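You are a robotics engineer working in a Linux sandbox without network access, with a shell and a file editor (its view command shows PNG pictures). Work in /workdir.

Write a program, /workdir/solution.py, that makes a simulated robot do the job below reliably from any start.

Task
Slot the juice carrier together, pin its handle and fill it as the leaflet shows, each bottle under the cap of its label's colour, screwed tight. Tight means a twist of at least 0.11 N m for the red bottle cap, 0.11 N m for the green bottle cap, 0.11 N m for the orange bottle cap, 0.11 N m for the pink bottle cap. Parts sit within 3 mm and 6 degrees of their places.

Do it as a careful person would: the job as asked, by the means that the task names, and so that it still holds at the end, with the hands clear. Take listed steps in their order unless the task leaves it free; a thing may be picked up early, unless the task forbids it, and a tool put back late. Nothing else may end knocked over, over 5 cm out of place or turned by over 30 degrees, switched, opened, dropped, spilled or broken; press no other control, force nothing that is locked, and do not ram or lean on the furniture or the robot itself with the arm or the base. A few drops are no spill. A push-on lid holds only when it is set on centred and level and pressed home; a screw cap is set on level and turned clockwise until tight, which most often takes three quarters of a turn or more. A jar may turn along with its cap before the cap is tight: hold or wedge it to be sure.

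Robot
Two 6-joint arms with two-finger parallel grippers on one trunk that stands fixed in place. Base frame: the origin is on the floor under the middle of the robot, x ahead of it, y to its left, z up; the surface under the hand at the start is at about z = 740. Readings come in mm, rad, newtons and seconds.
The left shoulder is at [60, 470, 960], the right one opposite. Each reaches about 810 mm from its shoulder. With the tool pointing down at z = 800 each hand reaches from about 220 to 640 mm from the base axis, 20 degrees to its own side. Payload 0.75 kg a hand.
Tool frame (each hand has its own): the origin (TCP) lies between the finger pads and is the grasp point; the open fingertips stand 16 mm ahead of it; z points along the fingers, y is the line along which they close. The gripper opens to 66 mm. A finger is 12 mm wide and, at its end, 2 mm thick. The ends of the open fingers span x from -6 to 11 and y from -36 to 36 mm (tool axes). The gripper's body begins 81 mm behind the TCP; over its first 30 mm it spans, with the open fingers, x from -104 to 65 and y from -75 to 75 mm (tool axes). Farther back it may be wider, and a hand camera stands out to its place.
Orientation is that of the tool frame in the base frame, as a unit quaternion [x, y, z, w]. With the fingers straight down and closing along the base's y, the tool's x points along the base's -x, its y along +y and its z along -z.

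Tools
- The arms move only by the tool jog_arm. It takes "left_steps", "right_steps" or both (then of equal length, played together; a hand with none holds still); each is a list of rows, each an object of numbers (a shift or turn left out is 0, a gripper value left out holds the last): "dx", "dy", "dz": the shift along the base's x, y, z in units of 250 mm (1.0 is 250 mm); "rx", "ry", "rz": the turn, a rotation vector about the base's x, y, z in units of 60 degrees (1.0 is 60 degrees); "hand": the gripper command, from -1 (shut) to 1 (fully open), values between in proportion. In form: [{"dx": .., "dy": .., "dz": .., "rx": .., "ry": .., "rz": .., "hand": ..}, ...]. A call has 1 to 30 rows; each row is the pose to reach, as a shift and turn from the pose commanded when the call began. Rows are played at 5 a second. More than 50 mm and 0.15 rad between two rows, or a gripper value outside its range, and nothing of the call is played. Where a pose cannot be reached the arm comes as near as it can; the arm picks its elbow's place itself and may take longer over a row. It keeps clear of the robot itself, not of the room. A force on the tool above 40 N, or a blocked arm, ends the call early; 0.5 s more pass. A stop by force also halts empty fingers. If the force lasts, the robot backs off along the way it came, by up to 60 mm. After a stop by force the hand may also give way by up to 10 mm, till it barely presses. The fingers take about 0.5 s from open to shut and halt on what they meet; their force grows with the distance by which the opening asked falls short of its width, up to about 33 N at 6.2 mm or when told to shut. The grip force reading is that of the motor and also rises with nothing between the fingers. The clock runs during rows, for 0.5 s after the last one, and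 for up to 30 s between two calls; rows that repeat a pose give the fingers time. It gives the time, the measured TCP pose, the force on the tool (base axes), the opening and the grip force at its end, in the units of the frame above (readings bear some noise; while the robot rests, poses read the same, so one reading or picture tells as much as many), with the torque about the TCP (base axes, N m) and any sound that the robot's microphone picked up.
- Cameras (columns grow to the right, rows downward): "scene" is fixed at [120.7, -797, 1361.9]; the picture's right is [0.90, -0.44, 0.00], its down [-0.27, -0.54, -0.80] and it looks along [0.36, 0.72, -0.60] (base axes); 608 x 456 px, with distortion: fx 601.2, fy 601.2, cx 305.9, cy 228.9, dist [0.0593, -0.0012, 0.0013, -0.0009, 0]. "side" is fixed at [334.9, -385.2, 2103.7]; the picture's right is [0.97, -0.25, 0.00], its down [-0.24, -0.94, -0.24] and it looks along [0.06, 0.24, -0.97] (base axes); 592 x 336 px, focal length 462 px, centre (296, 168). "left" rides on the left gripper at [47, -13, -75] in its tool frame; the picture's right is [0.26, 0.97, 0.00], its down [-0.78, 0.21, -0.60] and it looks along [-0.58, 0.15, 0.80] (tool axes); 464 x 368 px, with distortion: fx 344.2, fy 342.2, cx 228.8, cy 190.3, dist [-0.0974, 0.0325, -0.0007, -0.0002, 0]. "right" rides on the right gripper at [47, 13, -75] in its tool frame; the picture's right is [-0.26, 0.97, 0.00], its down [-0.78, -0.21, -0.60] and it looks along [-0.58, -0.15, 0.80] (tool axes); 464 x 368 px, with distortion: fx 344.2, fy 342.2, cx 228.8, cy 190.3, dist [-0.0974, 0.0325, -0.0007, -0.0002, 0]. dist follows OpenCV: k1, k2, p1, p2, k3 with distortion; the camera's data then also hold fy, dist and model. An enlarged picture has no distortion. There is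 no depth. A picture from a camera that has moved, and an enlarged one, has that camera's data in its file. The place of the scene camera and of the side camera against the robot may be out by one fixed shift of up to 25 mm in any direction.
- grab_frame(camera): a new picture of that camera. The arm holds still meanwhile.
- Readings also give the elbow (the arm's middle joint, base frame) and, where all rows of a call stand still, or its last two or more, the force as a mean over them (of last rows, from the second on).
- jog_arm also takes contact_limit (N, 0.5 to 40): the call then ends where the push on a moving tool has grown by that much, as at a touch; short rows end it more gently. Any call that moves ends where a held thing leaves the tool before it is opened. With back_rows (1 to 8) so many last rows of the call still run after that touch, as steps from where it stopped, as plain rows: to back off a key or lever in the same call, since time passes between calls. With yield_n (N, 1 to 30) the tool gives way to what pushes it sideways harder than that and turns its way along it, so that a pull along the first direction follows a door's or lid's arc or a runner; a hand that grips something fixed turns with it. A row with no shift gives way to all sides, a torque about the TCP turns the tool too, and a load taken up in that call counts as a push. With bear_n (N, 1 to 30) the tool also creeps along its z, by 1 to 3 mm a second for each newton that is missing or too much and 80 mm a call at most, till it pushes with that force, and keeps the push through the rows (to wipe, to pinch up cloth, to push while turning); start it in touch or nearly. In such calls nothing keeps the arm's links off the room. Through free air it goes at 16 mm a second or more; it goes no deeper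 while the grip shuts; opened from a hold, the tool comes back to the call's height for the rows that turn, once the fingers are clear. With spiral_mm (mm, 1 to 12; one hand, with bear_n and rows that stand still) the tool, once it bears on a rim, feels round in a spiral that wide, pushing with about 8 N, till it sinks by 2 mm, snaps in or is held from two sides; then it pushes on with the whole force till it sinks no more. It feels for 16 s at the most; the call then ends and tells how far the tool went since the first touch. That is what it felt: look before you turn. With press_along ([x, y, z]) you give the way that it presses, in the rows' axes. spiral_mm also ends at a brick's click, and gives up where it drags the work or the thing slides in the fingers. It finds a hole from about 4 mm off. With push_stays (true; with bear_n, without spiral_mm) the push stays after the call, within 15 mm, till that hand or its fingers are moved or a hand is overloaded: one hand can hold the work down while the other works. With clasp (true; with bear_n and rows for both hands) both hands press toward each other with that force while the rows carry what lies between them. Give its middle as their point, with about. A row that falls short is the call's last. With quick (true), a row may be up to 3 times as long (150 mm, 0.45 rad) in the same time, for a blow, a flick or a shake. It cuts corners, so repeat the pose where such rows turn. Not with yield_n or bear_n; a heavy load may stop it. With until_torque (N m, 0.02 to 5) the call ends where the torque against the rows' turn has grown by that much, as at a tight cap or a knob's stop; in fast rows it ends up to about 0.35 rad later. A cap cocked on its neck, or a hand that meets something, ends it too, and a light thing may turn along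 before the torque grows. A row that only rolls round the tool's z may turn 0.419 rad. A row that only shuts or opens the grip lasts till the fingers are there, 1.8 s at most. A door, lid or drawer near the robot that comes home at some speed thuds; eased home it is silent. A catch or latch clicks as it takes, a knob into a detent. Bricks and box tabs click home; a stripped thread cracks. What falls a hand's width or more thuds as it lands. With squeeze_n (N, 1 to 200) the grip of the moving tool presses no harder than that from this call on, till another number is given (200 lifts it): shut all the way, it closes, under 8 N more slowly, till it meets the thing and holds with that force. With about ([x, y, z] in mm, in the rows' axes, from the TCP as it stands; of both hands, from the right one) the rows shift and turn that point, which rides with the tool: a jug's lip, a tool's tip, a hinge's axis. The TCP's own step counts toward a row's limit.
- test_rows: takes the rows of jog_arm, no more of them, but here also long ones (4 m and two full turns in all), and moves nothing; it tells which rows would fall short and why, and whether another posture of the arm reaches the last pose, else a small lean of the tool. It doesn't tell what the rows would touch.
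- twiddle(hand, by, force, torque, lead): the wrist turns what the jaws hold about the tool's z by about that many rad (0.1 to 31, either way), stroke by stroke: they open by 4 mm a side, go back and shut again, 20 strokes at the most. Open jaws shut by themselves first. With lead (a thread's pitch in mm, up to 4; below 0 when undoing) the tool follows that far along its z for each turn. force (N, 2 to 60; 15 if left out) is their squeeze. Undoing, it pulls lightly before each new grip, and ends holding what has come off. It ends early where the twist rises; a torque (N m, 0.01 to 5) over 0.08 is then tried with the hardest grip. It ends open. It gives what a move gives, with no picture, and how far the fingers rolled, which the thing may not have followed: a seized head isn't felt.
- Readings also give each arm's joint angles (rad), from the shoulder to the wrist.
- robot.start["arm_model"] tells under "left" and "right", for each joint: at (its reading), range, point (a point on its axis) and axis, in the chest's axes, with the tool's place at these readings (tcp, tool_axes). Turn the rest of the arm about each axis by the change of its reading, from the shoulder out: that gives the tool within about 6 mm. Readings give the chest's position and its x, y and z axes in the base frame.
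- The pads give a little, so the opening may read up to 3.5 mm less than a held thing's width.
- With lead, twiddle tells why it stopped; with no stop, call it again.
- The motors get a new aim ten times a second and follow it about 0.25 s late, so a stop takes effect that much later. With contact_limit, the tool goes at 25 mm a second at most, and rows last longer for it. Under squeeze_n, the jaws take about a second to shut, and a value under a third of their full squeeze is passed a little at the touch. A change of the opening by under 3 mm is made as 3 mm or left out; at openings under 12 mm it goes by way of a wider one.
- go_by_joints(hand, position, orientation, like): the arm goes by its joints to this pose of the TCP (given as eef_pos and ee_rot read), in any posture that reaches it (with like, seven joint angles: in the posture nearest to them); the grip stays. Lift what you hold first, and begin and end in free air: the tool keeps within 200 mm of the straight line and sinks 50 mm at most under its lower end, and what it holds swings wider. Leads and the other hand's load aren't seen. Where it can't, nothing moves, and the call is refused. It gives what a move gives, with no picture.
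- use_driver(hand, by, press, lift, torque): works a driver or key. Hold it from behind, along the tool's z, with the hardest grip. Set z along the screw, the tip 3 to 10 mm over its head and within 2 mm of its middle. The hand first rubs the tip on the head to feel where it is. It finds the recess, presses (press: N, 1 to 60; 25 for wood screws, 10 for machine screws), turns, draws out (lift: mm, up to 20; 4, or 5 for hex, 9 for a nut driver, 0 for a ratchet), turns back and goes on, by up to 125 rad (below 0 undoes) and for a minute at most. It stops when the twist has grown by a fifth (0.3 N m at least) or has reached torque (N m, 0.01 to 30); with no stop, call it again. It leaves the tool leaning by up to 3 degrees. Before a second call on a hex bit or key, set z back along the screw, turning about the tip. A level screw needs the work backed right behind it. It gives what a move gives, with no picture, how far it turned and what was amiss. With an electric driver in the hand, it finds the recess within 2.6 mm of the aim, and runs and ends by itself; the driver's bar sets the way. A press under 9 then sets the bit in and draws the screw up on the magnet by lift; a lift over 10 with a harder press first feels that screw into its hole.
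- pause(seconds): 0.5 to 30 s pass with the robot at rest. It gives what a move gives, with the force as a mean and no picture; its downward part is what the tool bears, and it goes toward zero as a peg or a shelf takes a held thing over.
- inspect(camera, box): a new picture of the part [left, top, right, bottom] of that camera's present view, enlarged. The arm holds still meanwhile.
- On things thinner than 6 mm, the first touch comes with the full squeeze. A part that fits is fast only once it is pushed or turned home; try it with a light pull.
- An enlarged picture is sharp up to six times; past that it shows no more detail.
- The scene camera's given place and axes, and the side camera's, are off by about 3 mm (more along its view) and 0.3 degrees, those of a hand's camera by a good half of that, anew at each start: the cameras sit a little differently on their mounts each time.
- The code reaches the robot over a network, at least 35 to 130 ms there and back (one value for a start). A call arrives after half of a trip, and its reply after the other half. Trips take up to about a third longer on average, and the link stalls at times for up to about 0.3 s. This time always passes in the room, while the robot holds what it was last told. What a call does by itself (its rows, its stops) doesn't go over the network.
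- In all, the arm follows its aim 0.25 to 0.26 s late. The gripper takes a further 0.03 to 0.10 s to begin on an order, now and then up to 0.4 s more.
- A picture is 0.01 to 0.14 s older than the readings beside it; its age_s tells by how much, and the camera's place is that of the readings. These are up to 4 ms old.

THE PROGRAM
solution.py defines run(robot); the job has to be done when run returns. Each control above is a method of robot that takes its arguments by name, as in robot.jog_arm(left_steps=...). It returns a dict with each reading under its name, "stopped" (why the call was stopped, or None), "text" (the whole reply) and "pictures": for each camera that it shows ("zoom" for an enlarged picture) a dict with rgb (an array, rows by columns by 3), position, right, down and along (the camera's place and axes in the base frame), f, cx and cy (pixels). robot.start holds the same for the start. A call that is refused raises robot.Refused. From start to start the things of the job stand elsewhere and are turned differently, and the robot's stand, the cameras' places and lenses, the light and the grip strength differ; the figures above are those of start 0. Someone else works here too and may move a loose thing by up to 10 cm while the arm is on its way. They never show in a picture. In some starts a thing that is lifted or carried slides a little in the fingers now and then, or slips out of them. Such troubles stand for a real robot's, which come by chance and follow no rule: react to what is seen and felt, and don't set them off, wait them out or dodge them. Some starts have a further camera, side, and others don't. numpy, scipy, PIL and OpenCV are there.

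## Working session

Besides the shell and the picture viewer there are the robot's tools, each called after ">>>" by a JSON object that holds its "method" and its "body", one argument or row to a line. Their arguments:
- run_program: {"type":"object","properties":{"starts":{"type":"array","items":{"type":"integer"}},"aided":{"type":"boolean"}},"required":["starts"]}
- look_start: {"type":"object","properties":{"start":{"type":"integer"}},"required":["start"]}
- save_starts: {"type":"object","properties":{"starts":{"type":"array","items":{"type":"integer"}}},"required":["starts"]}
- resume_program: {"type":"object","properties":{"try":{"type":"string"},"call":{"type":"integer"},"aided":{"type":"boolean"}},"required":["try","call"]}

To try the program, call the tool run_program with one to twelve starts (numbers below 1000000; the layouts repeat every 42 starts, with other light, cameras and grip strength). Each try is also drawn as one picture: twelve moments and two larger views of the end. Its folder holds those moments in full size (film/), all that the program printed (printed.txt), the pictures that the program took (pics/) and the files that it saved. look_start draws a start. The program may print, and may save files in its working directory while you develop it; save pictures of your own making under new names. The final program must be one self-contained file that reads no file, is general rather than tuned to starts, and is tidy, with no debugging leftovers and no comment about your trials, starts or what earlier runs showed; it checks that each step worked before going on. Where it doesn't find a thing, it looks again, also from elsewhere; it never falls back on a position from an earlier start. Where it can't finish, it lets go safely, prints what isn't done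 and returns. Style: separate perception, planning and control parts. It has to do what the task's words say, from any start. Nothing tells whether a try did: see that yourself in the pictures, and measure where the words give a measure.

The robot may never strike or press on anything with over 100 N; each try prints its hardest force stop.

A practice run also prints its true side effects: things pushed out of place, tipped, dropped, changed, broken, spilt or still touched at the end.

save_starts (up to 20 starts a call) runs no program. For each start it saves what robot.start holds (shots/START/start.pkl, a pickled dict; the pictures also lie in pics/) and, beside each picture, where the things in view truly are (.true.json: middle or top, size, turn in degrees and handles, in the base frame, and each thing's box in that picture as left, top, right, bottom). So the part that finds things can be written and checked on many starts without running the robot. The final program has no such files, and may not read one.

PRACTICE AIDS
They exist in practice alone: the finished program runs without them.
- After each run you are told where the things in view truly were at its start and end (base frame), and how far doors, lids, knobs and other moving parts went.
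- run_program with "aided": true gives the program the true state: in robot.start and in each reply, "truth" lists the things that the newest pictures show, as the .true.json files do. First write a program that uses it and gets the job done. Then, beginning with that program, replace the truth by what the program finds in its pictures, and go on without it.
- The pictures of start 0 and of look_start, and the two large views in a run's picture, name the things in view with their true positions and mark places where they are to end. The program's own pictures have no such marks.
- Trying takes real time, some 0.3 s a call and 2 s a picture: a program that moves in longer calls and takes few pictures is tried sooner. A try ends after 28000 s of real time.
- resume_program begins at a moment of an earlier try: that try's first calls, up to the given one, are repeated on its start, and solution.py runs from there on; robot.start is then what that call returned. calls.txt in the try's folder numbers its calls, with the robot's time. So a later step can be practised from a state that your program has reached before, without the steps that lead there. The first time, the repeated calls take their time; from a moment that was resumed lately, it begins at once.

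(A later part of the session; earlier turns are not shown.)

```bash
cd /workdir; cat src/e_plan.py
```

```text
from d_find import *
# ======================================================================== planning

PAD = 2.0               # tool x of the middle of the finger pads
TIP = 16.0              # tool z of the fingertips
APPROACH = 45.0         # length of the last straight stretch to a grasp
BLOCKED = 4.0           # cost of having to move a loose thing out of the way
THICKNESS = {'cross': 6, 'side': 6, 'handle': 6, 'pin': 16, 'bottle': 26, 'cap': 30, 'floor': 2 * FORK_Y}


class Scene:
    """What stands on the table, as last seen."""

    def __init__(self, things, front, left):
        self.things, self.front, self.left = things, front, left
        self.carrier = things[0]
        self.cargo = []

    def fixed(self, but=()):
        return solids([thing for thing in self.things if not thing.loose], but)

    def loose(self, but=()):
        return [thing for thing in self.things if thing.loose and thing not in but]

    def solids(self, but=()):
        return solids(self.things, but)

    def move_carrier(self, T):
        for thing in self.cargo:
            thing.T = T @ inv(self.carrier.T) @ thing.T
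        self.carrier.T = T

    def move(self, thing, T):
        if thing is self.carrier:
            self.move_carrier(T)
        thing.T = T

    def load(self, thing):
        """Notes that a thing is now in the carrier and goes where that goes."""
        thing.loose = False
        self.cargo.append(thing)

    def build_in(self, thing, place):
        """Makes a thing that is home a part of the carrier."""
        self.things.remove(thing)
        self.cargo.remove(thing)
        self.carrier.shape = self.carrier.shape.plus(thing.shape, place)

    def first(self, kind, colour=None):
        return next(thing for thing in self.things if (thing.kind, thing.colour) == (kind, colour))

    def on_table(self, points, margin):
        return (points[..., 0] > self.front + margin) & (points[..., 1] < self.left - margin)


def clearance(parts, poses, obstacles, enough=20.0):
    """Least distance from obstacles of solids that ride at each of the poses, up to enough."""
    shape, poses = poses.shape[:-2], poses.reshape(-1, 4, 4)
    R, p = poses[:, :3, :3], poses[:, :3, 3]
    least = np.full(len(poses), float(enough))
    for part in parts:
        centres = R @ part.centre + p
        for obstacle in obstacles:
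            near = np.flatnonzero((obstacle.distance(centres) < part.radius + enough) & (least > -3))
            if not len(near):
                continue
            normals = obstacle.planes[:, :3] @ R[near]
            offsets = (p[near] @ obstacle.planes[:, :3].T + obstacle.planes[:, 3])[..., None]
            close = (normals @ part.corners.T + offsets).min(2).max(1) < least[near]
            near, normals, offsets = near[close], normals[close], offsets[close]
            edges = (normals @ part.points.T + offsets).max(1).min(1) - part.growth
            corners = part.distance((obstacle.corners - p[near, None]) @ R[near]).min(1) - obstacle.growth
            least[near] = np.minimum(least[near], np.minimum(edges, corners))
    return least.reshape(shape)


def height_of(parts, poses):
    """How far the lowest corner of the solids is above the table."""
    return np.min([(poses[..., 2, :3] @ part.corners.T).min(-1) - part.growth for part in parts], 0) \
        + poses[..., 2, 3] - TABLE


def risk(chain, poses, width, fixed, loose):
    """Cost of having the gripper at each pose: strain, narrow gaps, and loose things in the way."""
    parts = gripper(width)
    cost = np.where(height_of(parts, poses) > 1, chain.strain(poses), np.inf)
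    ok = np.isfinite(cost)
    room, elbow_room = clearance(parts, poses[ok], fixed, 12), clearance(parts, poses[ok], loose, 15)
    cost[ok] += np.where(room > -1, 2 * np.exp(-room / 2.5), np.inf) + BLOCKED * np.exp(-(elbow_room - 3).clip(0) / 3)
    return cost


def in_the_way(parts, poses, things, margin):
    return [thing for thing in things if clearance(parts, poses, thing.hulls(), margin).min() < margin]


def grip_at(point, tilt, flip, beyond, azimuth=0.0):
    """Tool pose, in a thing's frame, with the pads on a point and the fingertips somewhat beyond it."""
    return shift(point) @ pointing(azimuth, tilt * DEG, flip * np.pi) @ shift(-PAD, 0, beyond - TIP)


def grips(kind):
    """The ways to hold a kind of thing, and their costs.  The fingers close along the thing's y."""
    points, tilts, beyond = {
        'cross': ([(s, 0, WALL - 9) for s in (-26, 26)], (0, 10, 20, 30, 40), 9),
        'side': ([(s, 0, WALL - 7) for s in (-32, -25, -18)], (0, 15, 25, 30, 35, 40), 7),
        'handle': ([(s, 0, HANDLE_TOP - 9) for s in (-22, 0)], (0, 15, 30, 45), 12),
        'pin': ([(0, 0, 2)], (-30, -15, 0, 15, 30, 45), 5),
        'bottle': ([(0, 0, BOTTLE_TOP - 7)], (0, 12, 20, 28, 36, 45), 6),
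        'cap': ([(0, 0, 9)], (0, 12, 20, 28, 36, 45), 5)}[kind]
    options = list(itertools.product(points, tilts, (0, 1)))
    return (np.array([grip_at(point, tilt, flip, beyond) for point, tilt, flip in options]),
            np.array([(tilt / 42) ** 2 + (point[0] / 70) ** 2 + .15 * flip for point, tilt, flip in options]))


def likenesses(kind):
    """The turns about its upright axis that leave a thing the same."""
    count = 16 if kind in ROUND else 1 if kind == 'pin' else 2
    return np.array([spin(Z * 2 * np.pi * k / count) for k in range(count)])


class Berth:
    """Where a thing is to go and the way there.

    Stations are (distance, pose of the thing against its goal), from the goal outward.
    The thing may be let go at the first few of them.  Nearer than the mouth, it may touch.
    """

    def __init__(self, goals, stations, stops=1, mouth=0.0, costs=0.0):
        self.goals, self.costs = np.reshape(goals, (-1, 4, 4)), np.ravel(costs)
        self.distances, self.offsets = np.array([d for d, _ in stations]), np.array([T for _, T in stations])
        self.stops, self.mouth = stops, mouth
        self.grips = None           # the only grips that will do, where it matters

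    @staticmethod
    def from_above(goals, heights, **options):
        return Berth(goals, [(height, shift(0, 0, height)) for height in heights], **options)

    def offset(self, distance):
        k = np.clip(np.searchsorted(self.distances, distance) - 1, 0, len(self.distances) - 2)
        near, far = self.distances[k:k + 2]
        return between(self.offsets[k], self.offsets[k + 1], (distance - near) / (far - near))


def berth_for(kind, host, place):
    """The berth of a part at its place in the carrier, or of a cap on its bottle."""
    goal = host @ place
    if kind == 'pin':
        goal = goal @ shift(-PIN_SHORT, 0, 0) @ rolled(place, PIN_ROLL)
        berth = Berth(goal, [(d, shift(-d, 0, 0)) for d in (0, 7, 14, 23)], mouth=PIN_SHAFT - PIN_SHORT)
        berth.grips = PIN_GRIP[None], np.zeros(1)
        return berth
    mouth = 8 if kind in ('cross', 'cap') else WALL
    heights = {'side': (0, 6, 12, 17, 30, 45)}.get(kind, (0, mouth / 2, mouth)) + (mouth + 13,)
    return Berth.from_above(goal, heights, stops=4 if kind == 'side' else 1, mouth=mouth)


Transfer = collections.namedtuple('Transfer', 'cost side grip likeness opening lean goal turn short blockers')


def approaches(kind):
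    """Openings of the fingers round a thing, sideways leans that keep them off its neighbour, and their costs."""
    plain = [(THICKNESS[kind] + play, 0.0, cost) for play, cost in ((16, 0), (10, .15), (6, .4))]
    return plain + [(12, lean * DEG, .7) for lean in (-6, 6) if kind == 'side']


def leaning(angle):
    """A lean about the upper edge of a side board."""
    return shift(0, 0, WALL - 10) @ spin(X * angle) @ shift(0, 0, 10 - WALL)


def pick_path(tools):
    return np.array([tools @ shift(0, 0, -back) for back in (0, 15, 30, APPROACH)] + [shift(0, 0, 25) @ tools])


def pick_costs(scene, chain, thing, holds):
    """For each likeness of a thing and each grip: the cost of taking it, and the approach for that."""
    frames = (thing.T @ likenesses(thing.kind))[:, None]
    fixed, loose = scene.fixed([thing]), solids(scene.loose([thing]))
    costs = np.array([extra + risk(chain, pick_path(frames @ leaning(lean) @ holds), width, fixed, loose).max(0)
                      for width, lean, extra in approaches(thing.kind)])
    return costs.min(0), costs.argmin(0)


def plan_transfer(scene, chains, thing, berth):
    """The best way to take a thing to a berth in one grip, or None."""
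    holds, hold_costs = berth.grips or grips(thing.kind)
    turns = likenesses(thing.kind)
    stations = (berth.goals[:, None] @ berth.offsets[:, None, None] @ turns).reshape(len(berth.offsets), -1, 4, 4)
    goal_costs = np.repeat(berth.costs + np.zeros(len(berth.goals)), len(turns))
    release = THICKNESS[thing.kind] + 6
    fixed, loose = scene.fixed([thing]), scene.loose([thing])
    best = None
    for side, chain in chains.items():
        picks, ways = pick_costs(scene, chain, thing, holds)
        for g in np.argsort(picks.min(0) + hold_costs):
            k = picks[:, g].argmin()
            if not picks[k, g] + hold_costs[g] < (best.cost if best else np.inf):
                break
            path = stations @ holds[g]
            held = risk(chain, path, THICKNESS[thing.kind], fixed, solids(loose))
            costs = np.maximum(np.maximum.accumulate(held[::-1])[::-1][:berth.stops],
                               risk(chain, pick_path(path[:berth.stops])[:3], release, fixed, solids(loose)).max(0))
            costs = costs + .05 * berth.distances[:berth.stops, None] + goal_costs
            stop, j = np.unravel_index(costs.argmin(), costs.shape)
            cost = picks[k, g] + hold_costs[g] + costs[stop, j]
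            if cost < (best.cost if best else np.inf):
                opening, lean, _ = approaches(thing.kind)[ways[k, g]]
                blockers = in_the_way(gripper(opening), pick_path(thing.T @ turns[k] @ holds[g]), loose, 3.5)
                blockers += [t for t in in_the_way(gripper(release), path[stop:, j], loose, 3.5) if t not in blockers]
                best = Transfer(cost, side, holds[g], turns[k], opening, lean, berth.goals[j // len(turns)],
                                turns[j % len(turns)], berth.distances[stop], blockers)
    return best


def plan_parking(scene, chains, thing, takers, keep_out=(), grip=None, count=6):
    """A berth on free parts of the table from where one of the takers can fetch a thing with ease."""
    places = grid((scene.front, 700), (-560, scene.left), 14, np.arange(8) * np.pi / 4 if thing.kind == 'pin' else [0])
    places = places[scene.on_table(places, 45)]
    poses = np.array([flat(*place, TABLE + 8 * (thing.kind == 'pin')) for place in places])
    middles = (poses @ [15 * (thing.kind == 'pin'), 0, 0, 1])[:, :3]
    room = np.full(len(places), np.inf)
    for hulls, spare in [(keep_out, 12)] + [(other.hulls(), 25) for other in scene.things if other is not thing]:
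        for hull in hulls:
            top = hull.corners[:, 2].max() - TABLE
            tall = 22 * (top > 45) + 14 * (thing.kind == 'bottle')
            for z in (10, 45):
                room = np.minimum(room, hull.distance(middles * [1, 1, 0] + (TABLE + z) * Z) - 20 - spare - tall)
    holds = grips(thing.kind)[0]
    useful = likenesses(thing.kind)[::4] @ (holds[4] if grip is None else grip)
    strain = np.min([chains[side].strain(poses[:, None] @ useful).min(1) for side in takers], 0)
    reach = np.min([chain.strain(poses[:, None] @ likenesses(thing.kind)[::4] @ holds[4]).min(1) for chain in chains.values()
                    if np.isfinite(pick_costs(scene, chain, thing, holds)[0]).any()] + [np.inf + room], 0)
    costs = strain + np.minimum(reach, 2) + np.exp(-room.clip(0) / 20) + np.linalg.norm(middles - thing.T[:3, 3], axis=1) / 600
    found = peaks(places, np.where(room > 0, 1 / costs, 0), 0, 40, count)
    goals = [flat(*place, poses[0, 2, 3]) for place, _ in found]
    return goals and Berth.from_above(goals, (0, 15, 35), costs=[1 / score for _, score in found])


Reach = collections.namedtuple('Reach', 'cost side choice blockers')


def plan_reach(scene, chains, paths, widths, costs, but=()):
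    """The best of several ways, each a row of tool poses with the fingers that wide, and its arm; or None."""
    fixed, loose, best = scene.fixed(but), scene.loose(but), None
    for side, chain in chains.items():
        totals = costs + np.max([risk(chain, paths[:, k], width, fixed, solids(loose))
                                 for k, width in enumerate(widths)], 0)
        if totals.min() < (best.cost if best else np.inf):
            blockers = in_the_way(gripper(max(widths)), paths[totals.argmin()], loose, 3.5)
            best = Reach(totals.min(), side, totals.argmin(), blockers)
    return best


def tap_paths(board):
    """Ways to bring the shut fingertips down on the higher end of a board."""
    x = 26 * np.sign(board.T[2, 0] + 1e-9) * (board.kind == 'cross' or abs(board.T[2, 0]) > DEG)
    top = apply(board.T, [x, 0, HANDLE_TOP if board.kind == 'handle' else WALL])
    options = list(itertools.product((-1, 1), (0, 15, 30), (0, 1)))
    tools = np.array([grip_at(top, tilt, flip, 0, yaw_of(board.T) + way * np.pi / 2) for way, tilt, flip in options])
    return (np.array([[shift(0, 0, height) @ tool for height in (40, 15, 0)] for tool in tools]),
            np.array([(tilt / 25) ** 2 for _, tilt, _ in options]))


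# ------------------------------------------------------------------------ pins

PIN_SHORT = 13.0        # how far a pin still sticks out when the hand lets it go
PIN_ROLL = 19 * DEG     # the roll that keeps the fingers clear of the boards meanwhile
PIN_GRIP = grip_at((-2, 0, 3), 10, 0, 5)
PIN_SPAN = 2 * FORK_Y + PIN_HEAD        # over the fork and the head of a pin that is home
SQUEEZES = [(20, 0), (30, 0), (42, 0), (30, 1), (42, 1)]       # tilt and flip of the tool


def rolled(place, angle):
    """A roll of a pin that leans the hand on it away from the middle of the carrier."""
    return spin(X * np.sign(place[0, 3]) * angle)


def squeezing(place, choice, middle, above):
    """Tool pose against the carrier with the fingers astride fork and pin, their tips above its axis."""
    tilt, flip = SQUEEZES[choice]
    return grip_at((place[0, 3], middle, PIN_Z), tilt, flip, -above, np.pi * (place[0, 3] > 0))


def squeeze_paths(place):
    """Ways to squeeze a pin home, against the carrier: paths, widths and costs."""
    paths = [[squeezing(place, choice, middle, above) for middle, above in ((-18, APPROACH), (-18, 20), (-18, 0), (-10, 4))]
             for choice in range(len(SQUEEZES))]
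    return np.array(paths), (66, 66, 66, 52), np.array([(tilt / 45) ** 2 + .15 * flip for tilt, flip in SQUEEZES])


def square_paths(place):
    """The way to roll a pin that is home by its head, against the carrier: paths, widths and costs."""
    path = [place @ rolled(place, roll) @ grip_at((-2, 0, 3), 10, 0, 3) @ shift(0, 0, -back)
            for roll, back in ((PIN_ROLL, APPROACH), (PIN_ROLL, 15), (PIN_ROLL, 0), (2 * DEG, 0), (2 * DEG, 20))]
< truncated lines 296-311 >
...r None."""
    step = 5 * DEG
    yaws = np.arange(72) * -step
    frames = np.array([flat(*bottle.T[:2, 3], yaw, bottle.T[2, 3] + CAP_SET - 4) for yaw in yaws])
    fixed, loose = scene.fixed([bottle, cap]), solids(scene.loose([bottle, cap]))
    best = None
    for side, tilt, flip in itertools.product(chains, (16, 22, 28, 34), (0, 1)):
        costs = risk(chains[side], frames @ cap_grip(tilt, flip), CAP_OPENING, fixed, loose)
        rolls = chains[side].solve(frames @ cap_grip(tilt, flip))[:, 5]
        for length in range(4, 15):
            windows = (np.arange(72)[:, None] + np.arange(length + 1)) % 72
            total = costs[windows].max(1) + 12 / length + (tilt / 35) ** 2 + .2 * flip
            total[~(np.ptp(rolls[windows], axis=1) < 2.5)] = np.inf
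            if total.min() < (best.cost if best else np.inf):
                best = Stroke(total.min(), side, cap_grip(tilt, flip), yaws[total.argmin()], length * step)
    return best


# ------------------------------------------------------------------------ where to work

def job_cost(scene, chains, sites, options):
    """For each site, the least cost of a job; an option is (side, tool poses against the carrier, cost)."""
    best = np.full(len(sites), np.inf)
    corners = np.vstack([hull.corners for hull in PALM])
    walls = [thing.hulls()[0] for thing in scene.things if thing.kind in ('stand', 'leaflet')]
    for side, tools, cost in sorted(options, key=lambda option: option[2]):
        rows = np.flatnonzero(best > cost + .05)
        costs = cost + chains[side].strain(sites[rows, None] @ tools).max(1)
        rows, costs = rows[costs < best[rows]], costs[costs < best[rows]]
        points = np.vstack([apply(T, corners) for T in tools]) @ sites[rows, :3, :3].swapaxes(1, 2)
        room = np.min([wall.distance(points + sites[rows, None, :3, 3]).min(1) for wall in walls], 0)
        best[rows] = np.minimum(best[rows], costs + np.where(room > 4, 2 * np.exp(-room / 8), np.inf))
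    return best


def board_options(scene, chains, board, place):
    holds, costs = grips(board.kind)
    berth = berth_for(board.kind, np.eye(4), place)
    options = []
    for side, chain in chains.items():
        picks = np.minimum(pick_costs(scene, chain, board, holds)[0].min(0), np.inf) + costs
        options += [(side, berth.goals[0] @ turn @ berth.offsets[[0, -1]] @ holds[g], picks[g] - picks.min())
                    for g in np.argsort(picks)[:10] if np.isfinite(picks[g]) for turn in likenesses(board.kind)]
    return options


def pin_options(place):
    """The three jobs at a pin: starting it, squeezing it home, and rolling it square."""
    berth = berth_for('pin', np.eye(4), place)
    jobs = [[(side, berth.goals[0] @ berth.offsets[[0, -1]] @ PIN_GRIP, 0.0) for side in SIDES]]
    for paths, _, costs in (squeeze_paths(place), square_paths(place)):
        jobs.append([(side, path[[0, -2]], cost - costs.min()) for side in SIDES for path, cost in zip(paths, costs)])
    return jobs


def cell_options(chains, place, things):
    """The ends of a stroke on the cap in a cell; an arm that cannot reach the things needs them handed over."""
    options = []
    for side, chain in chains.items():
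        handed = sum(not np.isfinite(chain.strain(t.T @ likenesses(t.kind) @ grips(t.kind)[0][6])).any() for t in things)
        for tilt, flip in itertools.product((22, 34), (0, 1)):
            ends = [place @ flat(0, 0, yaw * DEG, CAP_SET + up) @ cap_grip(tilt, flip)
                    for yaw, up in ((-24, 0), (24, 0), (0, 60))]
            options.append((side, np.array(ends), .8 * handed + (tilt - 22) / 25 + .2 * flip))
    return options


def footprint(margin):
    return [block((-102 - margin, 102 + margin), (-68 - margin, 68 + margin), (0, 60), 12)]


def site_room(scene, sites):
    """Distance of the carrier at each site from the things that have to stay and from the table's edges."""
    corners = footprint(0)[0].corners @ sites[..., :3, :3].swapaxes(-1, -2) + sites[..., None, :3, 3]
    edges = np.minimum(corners[..., 0].min(-1) - scene.front, scene.left - corners[..., 1].max(-1))
    stay = solids([thing for thing in scene.things if thing.kind in ('rack', 'leaflet', 'stranger')])
    return np.minimum(edges, clearance(footprint(0), sites, stay, 30))


def crowding(scene, sites, margin):
    """For each loose thing, at which sites it would be in the way."""
    return {thing: clearance(footprint(0), sites, thing.hulls(), 80) < (margin if thing.kind == 'bottle' else 10)
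            for thing in scene.loose()}


def rank_sites(scene, chains, now, later, margin):
    """Sites for the carrier, the best first, with their costs; the present site is among them.

    The jobs of now have to be within reach.  Each group of later jobs had better be, or it costs another move.
    """
    here = scene.carrier.T
    places = grid((scene.front + 75, 560), (-260, 200), 16, yaw_of(here) + np.arange(24) * 15 * DEG)
    sites = np.array([flat(*place) for place in places])
    sites = np.concatenate([[here], sites[site_room(scene, sites) > 13]])
    costs = np.zeros(len(sites))
    for options in now:
        costs += job_cost(scene, chains, sites, options)
        sites, costs = sites[np.isfinite(costs)], costs[np.isfinite(costs)]
    for group in later:
        extra = np.minimum(sum(job_cost(scene, chains, sites, options) for options in group), 99)
        costs += np.minimum(extra - extra.min(initial=.6 * len(group)), 1.5)
    shifts = np.linalg.norm(sites[:, :3, 3] - here[:3, 3], axis=1)
    turns = np.abs(wrap(np.arctan2(sites[:, 1, 0], sites[:, 0, 0]) - yaw_of(here)))
    costs += (shifts + turns > 1e-6) * (1.3 + shifts / 250 + turns / 1.5 + .7 * sum(crowding(scene, sites, margin).values()))
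    return [(sites[k], costs[k]) for k in np.argsort(costs)]


Drag = collections.namedtuple('Drag', 'cost side grip sites blockers')


def carrier_grips(by_handle):
    """Grips on the handle, or else on a fork."""
    if by_handle:
        holds, costs = grips('handle')
        return np.concatenate(HANDLE_PLACE @ likenesses('handle')[:, None] @ holds), np.tile(costs, 2)
    options = list(itertools.product((-FORK_X, FORK_X), range(4), (0, 20, 35, 48), (0, 1)))
    return (np.array([grip_at((x, 0, FORK_TOP - 11), tilt, flip, 9, k * np.pi / 2) for x, k, tilt, flip in options]),
            np.array([(tilt / 50) ** 2 + .2 * (k % 2) + .15 * flip for _, k, tilt, flip in options]))


def drag_ways(here, site):
    """Ways over the table from one site to another, each as poses at most 12 mm and 6 degrees apart."""
    start = np.r_[here[:2, 3], yaw_of(here)]
    change = np.r_[site[:2, 3] - here[:2, 3], wrap(yaw_of(site) - yaw_of(here))]
    detours = [(0, 0)] + [(r * np.cos(a), r * np.sin(a)) for r in (35, 70) for a in np.arange(8) * np.pi / 4]
    for (first, last), detour in itertools.product(((.5, .5), (0, 0), (1, 1), (.2, .8)), detours):
        vias = [start + np.r_[change[:2] * share + detour, change[2] * turned]
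                for share, turned in ((first, .5 * (first == .5)), (last, 1 - .5 * (first == .5)))]
        corners = [start] + vias + [start + change]
        legs = [np.linspace(a, b, int(np.ceil(np.abs((b - a) / [9, 9, .1]).max())) + 1)[1:]
                for a, b in zip(corners, corners[1:])]
        yield np.array([flat(*place) for place in np.vstack([[start]] + legs)])


def plan_drag(scene, chains, site, by_handle, margin):
    """A drag of the carrier to a site, or as far towards it as one grip goes; None where there is no way."""
    holds, hold_costs = carrier_grips(by_handle)
    width = 20 if by_handle else 38
    ways = []
    for sites in drag_ways(scene.carrier.T, site):
        room = site_room(scene, sites)
        if (room > np.minimum(room[0] - 1 + np.arange(len(sites)), 9)).all():
            blockers = [thing for thing, at in crowding(scene, sites, 14).items() if at.any()]
            blockers += [thing for thing, at in crowding(scene, site[None], margin).items() if at[0] and thing not in blockers]
            ways.append((len(sites) / 25 + .7 * len(blockers), sites, blockers))
    best = None
    fixed, loose = scene.fixed([scene.carrier]), scene.loose()
    for way_cost, sites, blockers in sorted(ways, key=lambda way: way[0])[:4]:
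        rest = [thing for thing in loose if thing not in blockers]
        for side, chain in chains.items():
            tools = sites[:, None] @ holds
            costs = risk(chain, tools, width, fixed, solids(rest))
            costs[0] = risk(chain, pick_path(tools[0]), width, fixed, solids(rest)).max(0)
            costs[1:][~(np.abs(np.diff(chain.solve(tools), axis=0)).max(-1) < .5)] = np.inf
            undone = 1 - np.arange(len(sites)) / max(len(sites) - 1, 1)
            costs = np.maximum.accumulate(costs) + hold_costs + way_cost + (2 * (undone > 0) + 6 * undone)[:, None]
            costs[:min(4, len(sites) - 1)] = np.inf
            end, g = np.unravel_index(costs.argmin(), costs.shape)
            if costs[end, g] < (best.cost if best else np.inf):
                swept = np.concatenate([pick_path(tools[0, g]), tools[:end + 1, g]])
                best = Drag(costs[end, g], side, holds[g], sites[:end + 1], blockers + in_the_way(gripper(width), swept, rest, 4))
    return best


# ------------------------------------------------------------------------ routes and viewpoints

def raised(chain, q, height):
    """Joints with the tool higher up, and nearer to the shoulder if need be."""
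    T = chain.tool(q)
    inward = unit((chain.shoulder - T[:3, 3]) * [1, 1, 0])
    for back in (0, 20, 45, 80):
        higher = shift(Z * height + inward * back) @ T
        if np.isfinite(chain.strain(higher)) and np.abs(chain.solve(higher) - q).max() < 1.2:
            return chain.solve(higher)
    return q


def joint_line(chain, a, b, step):
    """Joint angles from a (left out) to b, with the tool moving by about a step or less between them."""
    sweep = np.abs(b - a) @ [450, 450, 400, 150, 200, 100]
    tools = [chain.tool(q) for q in np.linspace(a, b, int(sweep / 150) + 2)]
    longest = max(max(gap(A, B), 260 * np.linalg.norm(untwist(inv(A) @ B)[3:])) for A, B in zip(tools, tools[1:]))
    return np.linspace(a, b, int(longest * (len(tools) - 1) / step) + 2)[1:]


def plan_route(chain, start, end, parts, obstacles, rest):
    """Corners, in joint angles, of a way that keeps the solids of the hand clear; None if there is none."""
    lifts = [(0, 0), (30, 30), (70, 0), (0, 70), (70, 70), (130, 50), (50, 130), (130, 130), (200, 120), (120, 200)]
    ways = [[raised(chain, start, a), raised(chain, end, b)] for a, b in lifts]
    ways += [[raised(chain, start, h), raised(chain, (start + end) / 2, 2 * h), raised(chain, end, h)] for h in (50, 110)]
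    ways += [[raised(chain, start, h), rest, raised(chain, end, h)] for h in (0, 70, 150)]
    best, best_slack = None, -12
    for vias in ways:
        corners = [start]
        for q in vias + [end]:
            if np.abs(q - corners[-1]).max() > 1e-6:
                corners.append(q)
        line = [start] + [q for a, b in zip(corners, corners[1:]) for q in joint_line(chain, a, b, 14)]
        poses = np.array([chain.tool(q) for q in line])
        room = np.minimum(clearance(parts, poses, obstacles, 22), height_of(parts, poses))
        travel = np.r_[0, np.cumsum(np.linalg.norm(np.diff(poses[:, :3, 3], axis=0), axis=1))]
        need = np.minimum(np.minimum(room[0] + .15 * travel, room[-1] + .15 * (travel[-1] - travel)) - 1.5, 20)
        slack = (room - need).min()
        if slack >= 0:
            return corners[1:]
        if slack > best_slack and room.min() > min(room[0], room[-1], 5) - 2:
            best, best_slack = corners[1:], slack
    return best


def viewpoints(chain, target, distances, obstacles):
    """Tool poses, well within reach and clear of things, from which the hand's camera sees a point; their strain."""
    outward = np.arctan2(*(target - chain.shoulder)[1::-1])
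    poses = np.array([chain.looking_at(target, outward + azimuth * DEG, tilt * DEG, distance, roll * DEG)
                      for azimuth in range(-100, 101, 20) for tilt in (-30, -12, 6, 24, 42)
                      for distance in distances for roll in (-45, 0, 45)])
    poses = poses[(chain.strain(poses) < .9) & (height_of(gripper(66), poses) > 45)]
    poses = poses[clearance(gripper(66), poses, obstacles, 35) >= 35]
    return poses, chain.strain(poses)


def plan_view(chain, target, points, radius, obstacles, sights=()):
    """The tool pose from which most of the points are seen, across the lines of sight that there are already."""
    poses, strain = viewpoints(chain, target, max(3.2 * radius, 200) * np.array([1, 1.35, 1.8]), obstacles)
    eyes = (poses @ chain.mount)[:, :3, 3]
    near = [hull for hull in obstacles if hull.distance(target) < 450]
    worth = np.exp(-.4 * strain) * np.linalg.norm(eyes - target, axis=1) ** -.4
    for sight in sights:
        worth *= .25 + np.linalg.norm(np.cross(unit(target - eyes), sight), axis=1)
    best, best_worth = None, 0
    for k in np.argsort(-worth)[:120]:
        if worth[k] > best_worth:
            seen = worth[k] * np.mean(~hidden(points, eyes[k], near)) ** 1.5
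            if seen > best_worth:
                best, best_worth = poses[k], seen
    return best


def plan_calibration(chain, target, count):
    """Joint angles, as unlike each other as can be, from which the hand's camera sees a point from well above."""
    poses, _ = viewpoints(chain, target, (290, 360, 430), [])
    poses = poses[(height_of(gripper(66), poses) > 185) & (poses[:, 0, 3] < 560)]
    joints, chosen = chain.solve(poses), []
    apart = -np.linalg.norm(joints - joints.mean(0), axis=1)
    while len(chosen) < min(count, len(joints)):
        chosen.append(joints[apart.argmax()])
        apart = np.min([np.linalg.norm((joints - q) * [2, 2, 1.5, 1, 1, .5], axis=1) for q in chosen], 0)
    return chosen


def takers_of(scene, chains, thing, berth):
    """The arms that reach a berth."""
    holds = (berth.grips or grips(thing.kind))[0]
    tools = (berth.goals[0] @ berth.offsets[[0, -1], None] @ likenesses(thing.kind))[:, :, None] @ holds
    costs = {side: risk(chain, tools, THICKNESS[thing.kind], scene.fixed([thing]), []).max(0).min()
             for side, chain in chains.items()}
    return [side for side in chains if costs[side] < min(costs.values()) + 1]


def plan_rest(chain, eyes):
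    """Joint angles of the folded arm that least hide the table from the fixed cameras."""
    points = np.c_[grid((250, 600), (-350, 300), 50)[:, :2], np.full(8 * 14, TABLE + 20)]
    postures = [np.array([waist, -.75, 2.26, 0, 1.41, 0]) for waist in (.4, 0, .8, -.5, 1.2, -1)]
    covered = [sum(hidden(points, eye, arm_solids(chain, q, 66)).sum() for eye in eyes) + 2 * k
               for k, q in enumerate(postures)]
    return postures[np.argmin(covered)]
```

```bash
cd /workdir; sed -n 292,315p src/e_plan.py; cat src/f_control.py
```

```text
def square_paths(place):
    """The way to roll a pin that is home by its head, against the carrier: paths, widths and costs."""
    path = [place @ rolled(place, roll) @ grip_at((-2, 0, 3), 10, 0, 3) @ shift(0, 0, -back)
            for roll, back in ((PIN_ROLL, APPROACH), (PIN_ROLL, 15), (PIN_ROLL, 0), (2 * DEG, 0), (2 * DEG, 20))]
    return np.array([path]), (24, 24, 24, 17, 17), np.zeros(1)


# ------------------------------------------------------------------------ caps

Stroke = collections.namedtuple('Stroke', 'cost side grip start sweep')
CAP_SET = BOTTLE_TOP - 8       # height of a cap's rim above its bottle's foot when it is set on
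CAP_OPENING = 37.0


def cap_grip(tilt, flip):
    return grip_at((0, 0, 8), tilt, flip, 8)


def plan_strokes(scene, chains, bottle, cap):
    """The grip and the clockwise sweep with which a cap is best screwed down in its cell, or None."""
    step = 5 * DEG
    yaws = np.arange(72) * -step
    frames = np.array([flat(*bottle.T[:2, 3], yaw, bottle.T[2, 3] + CAP_SET - 4) for yaw in yaws])
    fixed, loose = scene.fixed([bottle, cap]), solids(scene.loose([bottle, cap]))
from e_plan import *
# ======================================================================== control


class Trouble(Exception):
    """A step did not work out."""


class OutOfReach(Trouble):
    """A step cannot be done where the carrier stands."""


class Link:
    """The robot and its latest readings."""

    def __init__(self, robot):
        self.robot, self.readings = robot, robot.start

    def call(self, name, **arguments):
        self.readings = getattr(self.robot, name)(**arguments)
        return self.readings

    def picture(self, camera, box=None):
        if box is None:
            return self.robot.grab_frame(camera=camera)['pictures'][camera]
        return self.robot.inspect(camera=camera, box=box)['pictures']['zoom']


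class Arm:
    """Moves one arm.  Each joint's command leads its target by what sag and friction take away."""

    SAG = np.array([0, 2.6, 2.2, 11, 8, 0]) * 1e-3              # rad per N m of weight
    PLAY = np.array([1.5, 0, 0, 2.5, 3, 3]) * 1e-3              # rad lost to friction
    PLAY_GAIN = np.array([0, 1.8, 1.7, 2, 2, 0]) * 1e-3         # and more of it per N m of weight
    SOFTNESS = np.array([4, 5.8, 5.8, 24, 13, 40]) * 1e-3       # rad per N m of load
    FINEST = np.array([.6, .7, .8, 1.5, 1.5, 3]) * 1e-3         # smaller moves are left out
    TRIFLE = np.array([2, 4, 4, 0, 0, 0]) * 1e-3                # smaller moves back are left to other joints

    def __init__(self, link, side, calibration):
        self.link, self.side, self.calibration = link, side, calibration
        self.learnt, self.heading, self.bias = np.zeros((2, 6)), np.zeros(6), np.zeros(6)
        self.target = self.aim = self.rest = self.q
        self.sent = NOMINAL[side].tool(self.aim)
        self.in_step = False                # whether the robot's own aim is known exactly
        self.held, self.in_hand = None, None

    @property
    def chain(self):
        return self.calibration.chains[self.side]

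    @property
    def q(self):
        return NOMINAL[self.side].joints_read(self.link.readings, self.side)

    @property
    def T(self):
        return self.chain.tool(self.q)

    @property
    def width(self):
        return self.link.readings[self.side + '_gripper_width']

    def holds(self, kind):
        """Whether the shut fingers are as far apart as such a thing keeps them."""
        return abs(self.width - THICKNESS[kind] + 1) < 3.5

    def lead(self, q):
        weight = self.chain.weight(q)
        learnt = self.learnt.mean(0) + self.heading * (self.learnt[1] - self.learnt[0]) / 2
        return self.bias - self.SAG * weight + self.heading * (self.PLAY + self.PLAY_GAIN * np.abs(weight)) + learnt

    def jump(self, q):
        """Goes through free air by the robot's own planning, after which its aim is known."""
        self.heading, self.bias = np.zeros(6), np.zeros(6)
        self.target, self.aim = q, q + self.lead(q)
        T = NOMINAL[self.side].tool(self.aim)
        self.link.call('go_by_joints', hand=self.side, position=T[:3, 3].tolist(),
                       orientation=Rotation.from_matrix(T[:3, :3]).as_quat().tolist(), like=np.insert(q, 2, 0).tolist())
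        self.sent, self.in_step = T, True

    def send(self, poses, opening=None, **options):
        """Plays commanded poses; returns why the robot stopped, if it did."""
        path = []
        for A, B in zip([self.sent] + poses, poses):
            count = int(max(gap(A, B) / 48, np.linalg.norm(untwist(inv(A) @ B)[3:]) / .145)) + 1
            path += [between(A, B, (k + 1) / count) for k in range(count)]
        hand = {} if opening is None else {'hand': float(np.clip(opening / 33 - 1, -1, 1))}
        for first in range(0, len(path), 30):
            rows = [np.r_[(T[:3, 3] - self.sent[:3, 3]) / 250, rotvec(T[:3, :3] @ self.sent[:3, :3].T) / (60 * DEG)]
                    for T in path[first:first + 30]]
            rows = [dict(zip(('dx', 'dy', 'dz', 'rx', 'ry', 'rz'), row.tolist()), **hand) for row in rows]
            reply = self.link.call('jog_arm', **{self.side + '_steps': rows}, **options)
            self.sent = path[first + len(rows) - 1]
            if reply['stopped']:
                self.target = self.aim = self.q
                self.sent, self.in_step = NOMINAL[self.side].tool(self.aim), False
                self.heading, self.bias = np.zeros(6), .85 * self.SAG * self.chain.weight(self.aim)
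            if self.held and opening is None and not self.holds(self.held.kind):
                raise Trouble(f'the {self.held} has slipped out of the fingers')
            if reply['stopped']:
                return reply['stopped']
        return None

    @property
    def focus(self):
        """The point that matters most, against the tool: the fingertips, or the leading end of what they hold."""
        if not self.held:
            return shift(PAD, 0, TIP - 6)
        return self.in_hand @ shift((PIN_HEAD / 2 + PIN_SHAFT) * (self.held.kind == 'pin'), 0, 0)

    def miss(self, T):
        """How far the focus is from where a tool pose would have it."""
        return (self.T @ self.focus - T @ self.focus)[:3, 3]

    def sparing(self, at, q):
        """Joint angles that do for q without turning a heavy joint back by a trifle, which it does badly."""
        change, frozen = q - at, np.zeros(6, bool)
        for _ in range(3):
            stuck = (change * self.heading < 0) & (np.abs(change) < self.TRIFLE)
            if not stuck.any():
                break
            frozen |= stuck
            J = self.chain.jacobian(q, (self.chain.tool(q) @ self.focus)[:3, 3]) * np.repeat([1, 70], 3)[:, None]
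            change = np.zeros(6)
            change[~frozen] = np.linalg.lstsq(J[:, ~frozen], J @ (q - at), rcond=None)[0]
        return at + change

    def follow(self, joints, free=True, push=None, exact=False, **options):
        """Goes through joint angles.  In free air the arm learns from where it ends; in touch it may push."""
        if not np.isfinite(joints).all():
            raise Trouble('a pose is out of reach')
        start = at = self.q if free else self.target
        poses = []
        for q in joints:
            q = q if exact else self.sparing(at, q)
            moves = np.abs(q - at) > self.FINEST
            at, self.heading = np.where(moves, q, at), np.where(moves, np.sign(q - at), self.heading)
            self.aim = np.where(moves, q + self.lead(q), self.aim)
            load = 0 if push is None else self.chain.jacobian(q)[:3].T @ push / 1000
            poses.append(NOMINAL[self.side].tool(self.aim + self.SOFTNESS * load))
        self.target = at
        stopped = self.send(poses, **options)
        if free and not stopped:
            q = self.q
            miss = self.aim - q - self.lead(q)
            share = np.where((q - start) * self.heading > .0015, .7, miss * self.heading > 0)
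            self.learnt[(self.heading > 0).astype(int), np.arange(6)] += share * miss
            self.learnt = self.learnt.clip(-.02, .02)
        return stopped

    def travel(self, corners, step):
        """Goes along straight lines in joint space and slows down towards the end."""
        line = [self.q]
        for q in corners:
            line += list(joint_line(self.chain, line[-1], q, step))
        ending = [line[-1] + share * (line[-2] - line[-1]) for share in (.45, .15, 0, 0)]
        return self.follow(line[1:-1] + ending)

    def glide(self, T, step=10.0, free=True, **options):
        """Goes along a straight line to a tool pose."""
        start = self.T if free else self.chain.tool(self.target)
        count = int(max(gap(start, T), 200 * np.linalg.norm(untwist(inv(start) @ T)[3:])) / step) + 1
        poses = np.array([between(start, T, min(k / count, 1)) for k in range(1, count + 2)])
        return self.follow(self.chain.solve(poses), free, **options)

    def settle(self, T, tolerance=.7, tries=3, across=None):
        """Corrects the pose till the focus is within a tolerance, or only across a direction."""
        for _ in range(tries):
            miss = self.miss(T) if across is None else np.cross(self.miss(T), across)
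            if np.linalg.norm(miss) < tolerance and np.linalg.norm(untwist(inv(T) @ self.T)[3:]) < .9 * DEG:
                break
            self.glide(T)

    def grip(self, opening, squeeze=200):
        return self.send([self.sent] * 3, opening, squeeze_n=squeeze)


class Eyes:
    """Takes pictures and works out where their cameras were and what of the robot they show."""

    def __init__(self, link, arms, calibration):
        self.link, self.arms, self.calibration = link, arms, calibration
        self.wide = {camera: View(picture, camera) for camera, picture in link.readings['pictures'].items()
                     if camera in ('scene', 'side')}
        self.fixed = list(self.wide)

    def posture(self):
        return {side: (arm.q, arm.width) for side, arm in self.arms.items()}

    def place(self, view):
        view.T = self.calibration.camera_pose(view.camera, view.given, view.joints)
        view.doubt = spread(0, 0) if view.camera in SIDES else spread(1.2, .05)
        view.blockers = []
        for side, (q, width) in view.posture.items():
            chain = self.calibration.chains[side]
            if side == view.camera:
                view.blockers += [finger.moved(chain.tool(q)).grown(1) for finger in fingers(width)]
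            else:
                view.blockers += [hull.grown(1.5) for hull in arm_solids(chain, q, width)]
        return view

    def snap(self, camera, box=None):
        view = View(self.link.picture(camera, box), camera, self.arms[camera].q if camera in SIDES else None)
        view.posture = self.posture()
        if camera in self.fixed:
            if box is None:
                self.wide[camera] = view
            view.white = self.wide[camera].balance()
        return self.place(view)

    def overview(self):
        return [self.snap(camera) for camera in self.fixed]

    def close_ups(self, points, others=(), margin=12.0):
        """Enlarged pictures of points, from each fixed camera that sees a fair part of them."""
        views = []
        for camera, wide in self.wide.items():
            wide.posture = self.posture()
            if self.place(wide).sees(points, others).mean() > .15:
                pixels = wide.pixels(points)
                low, high = pixels.min(0), pixels.max(0)
                half = (high - low) / 2 + margin * wide.scale(points.mean(0))
                half = wide.size * np.clip((half / wide.size).max(), 1 / 12, .5)
                middle = np.clip((low + high) / 2, half, wide.size - half)
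                views.append(self.snap(camera, [int(v) for v in np.r_[middle - half, middle + half]]))
        return views
```

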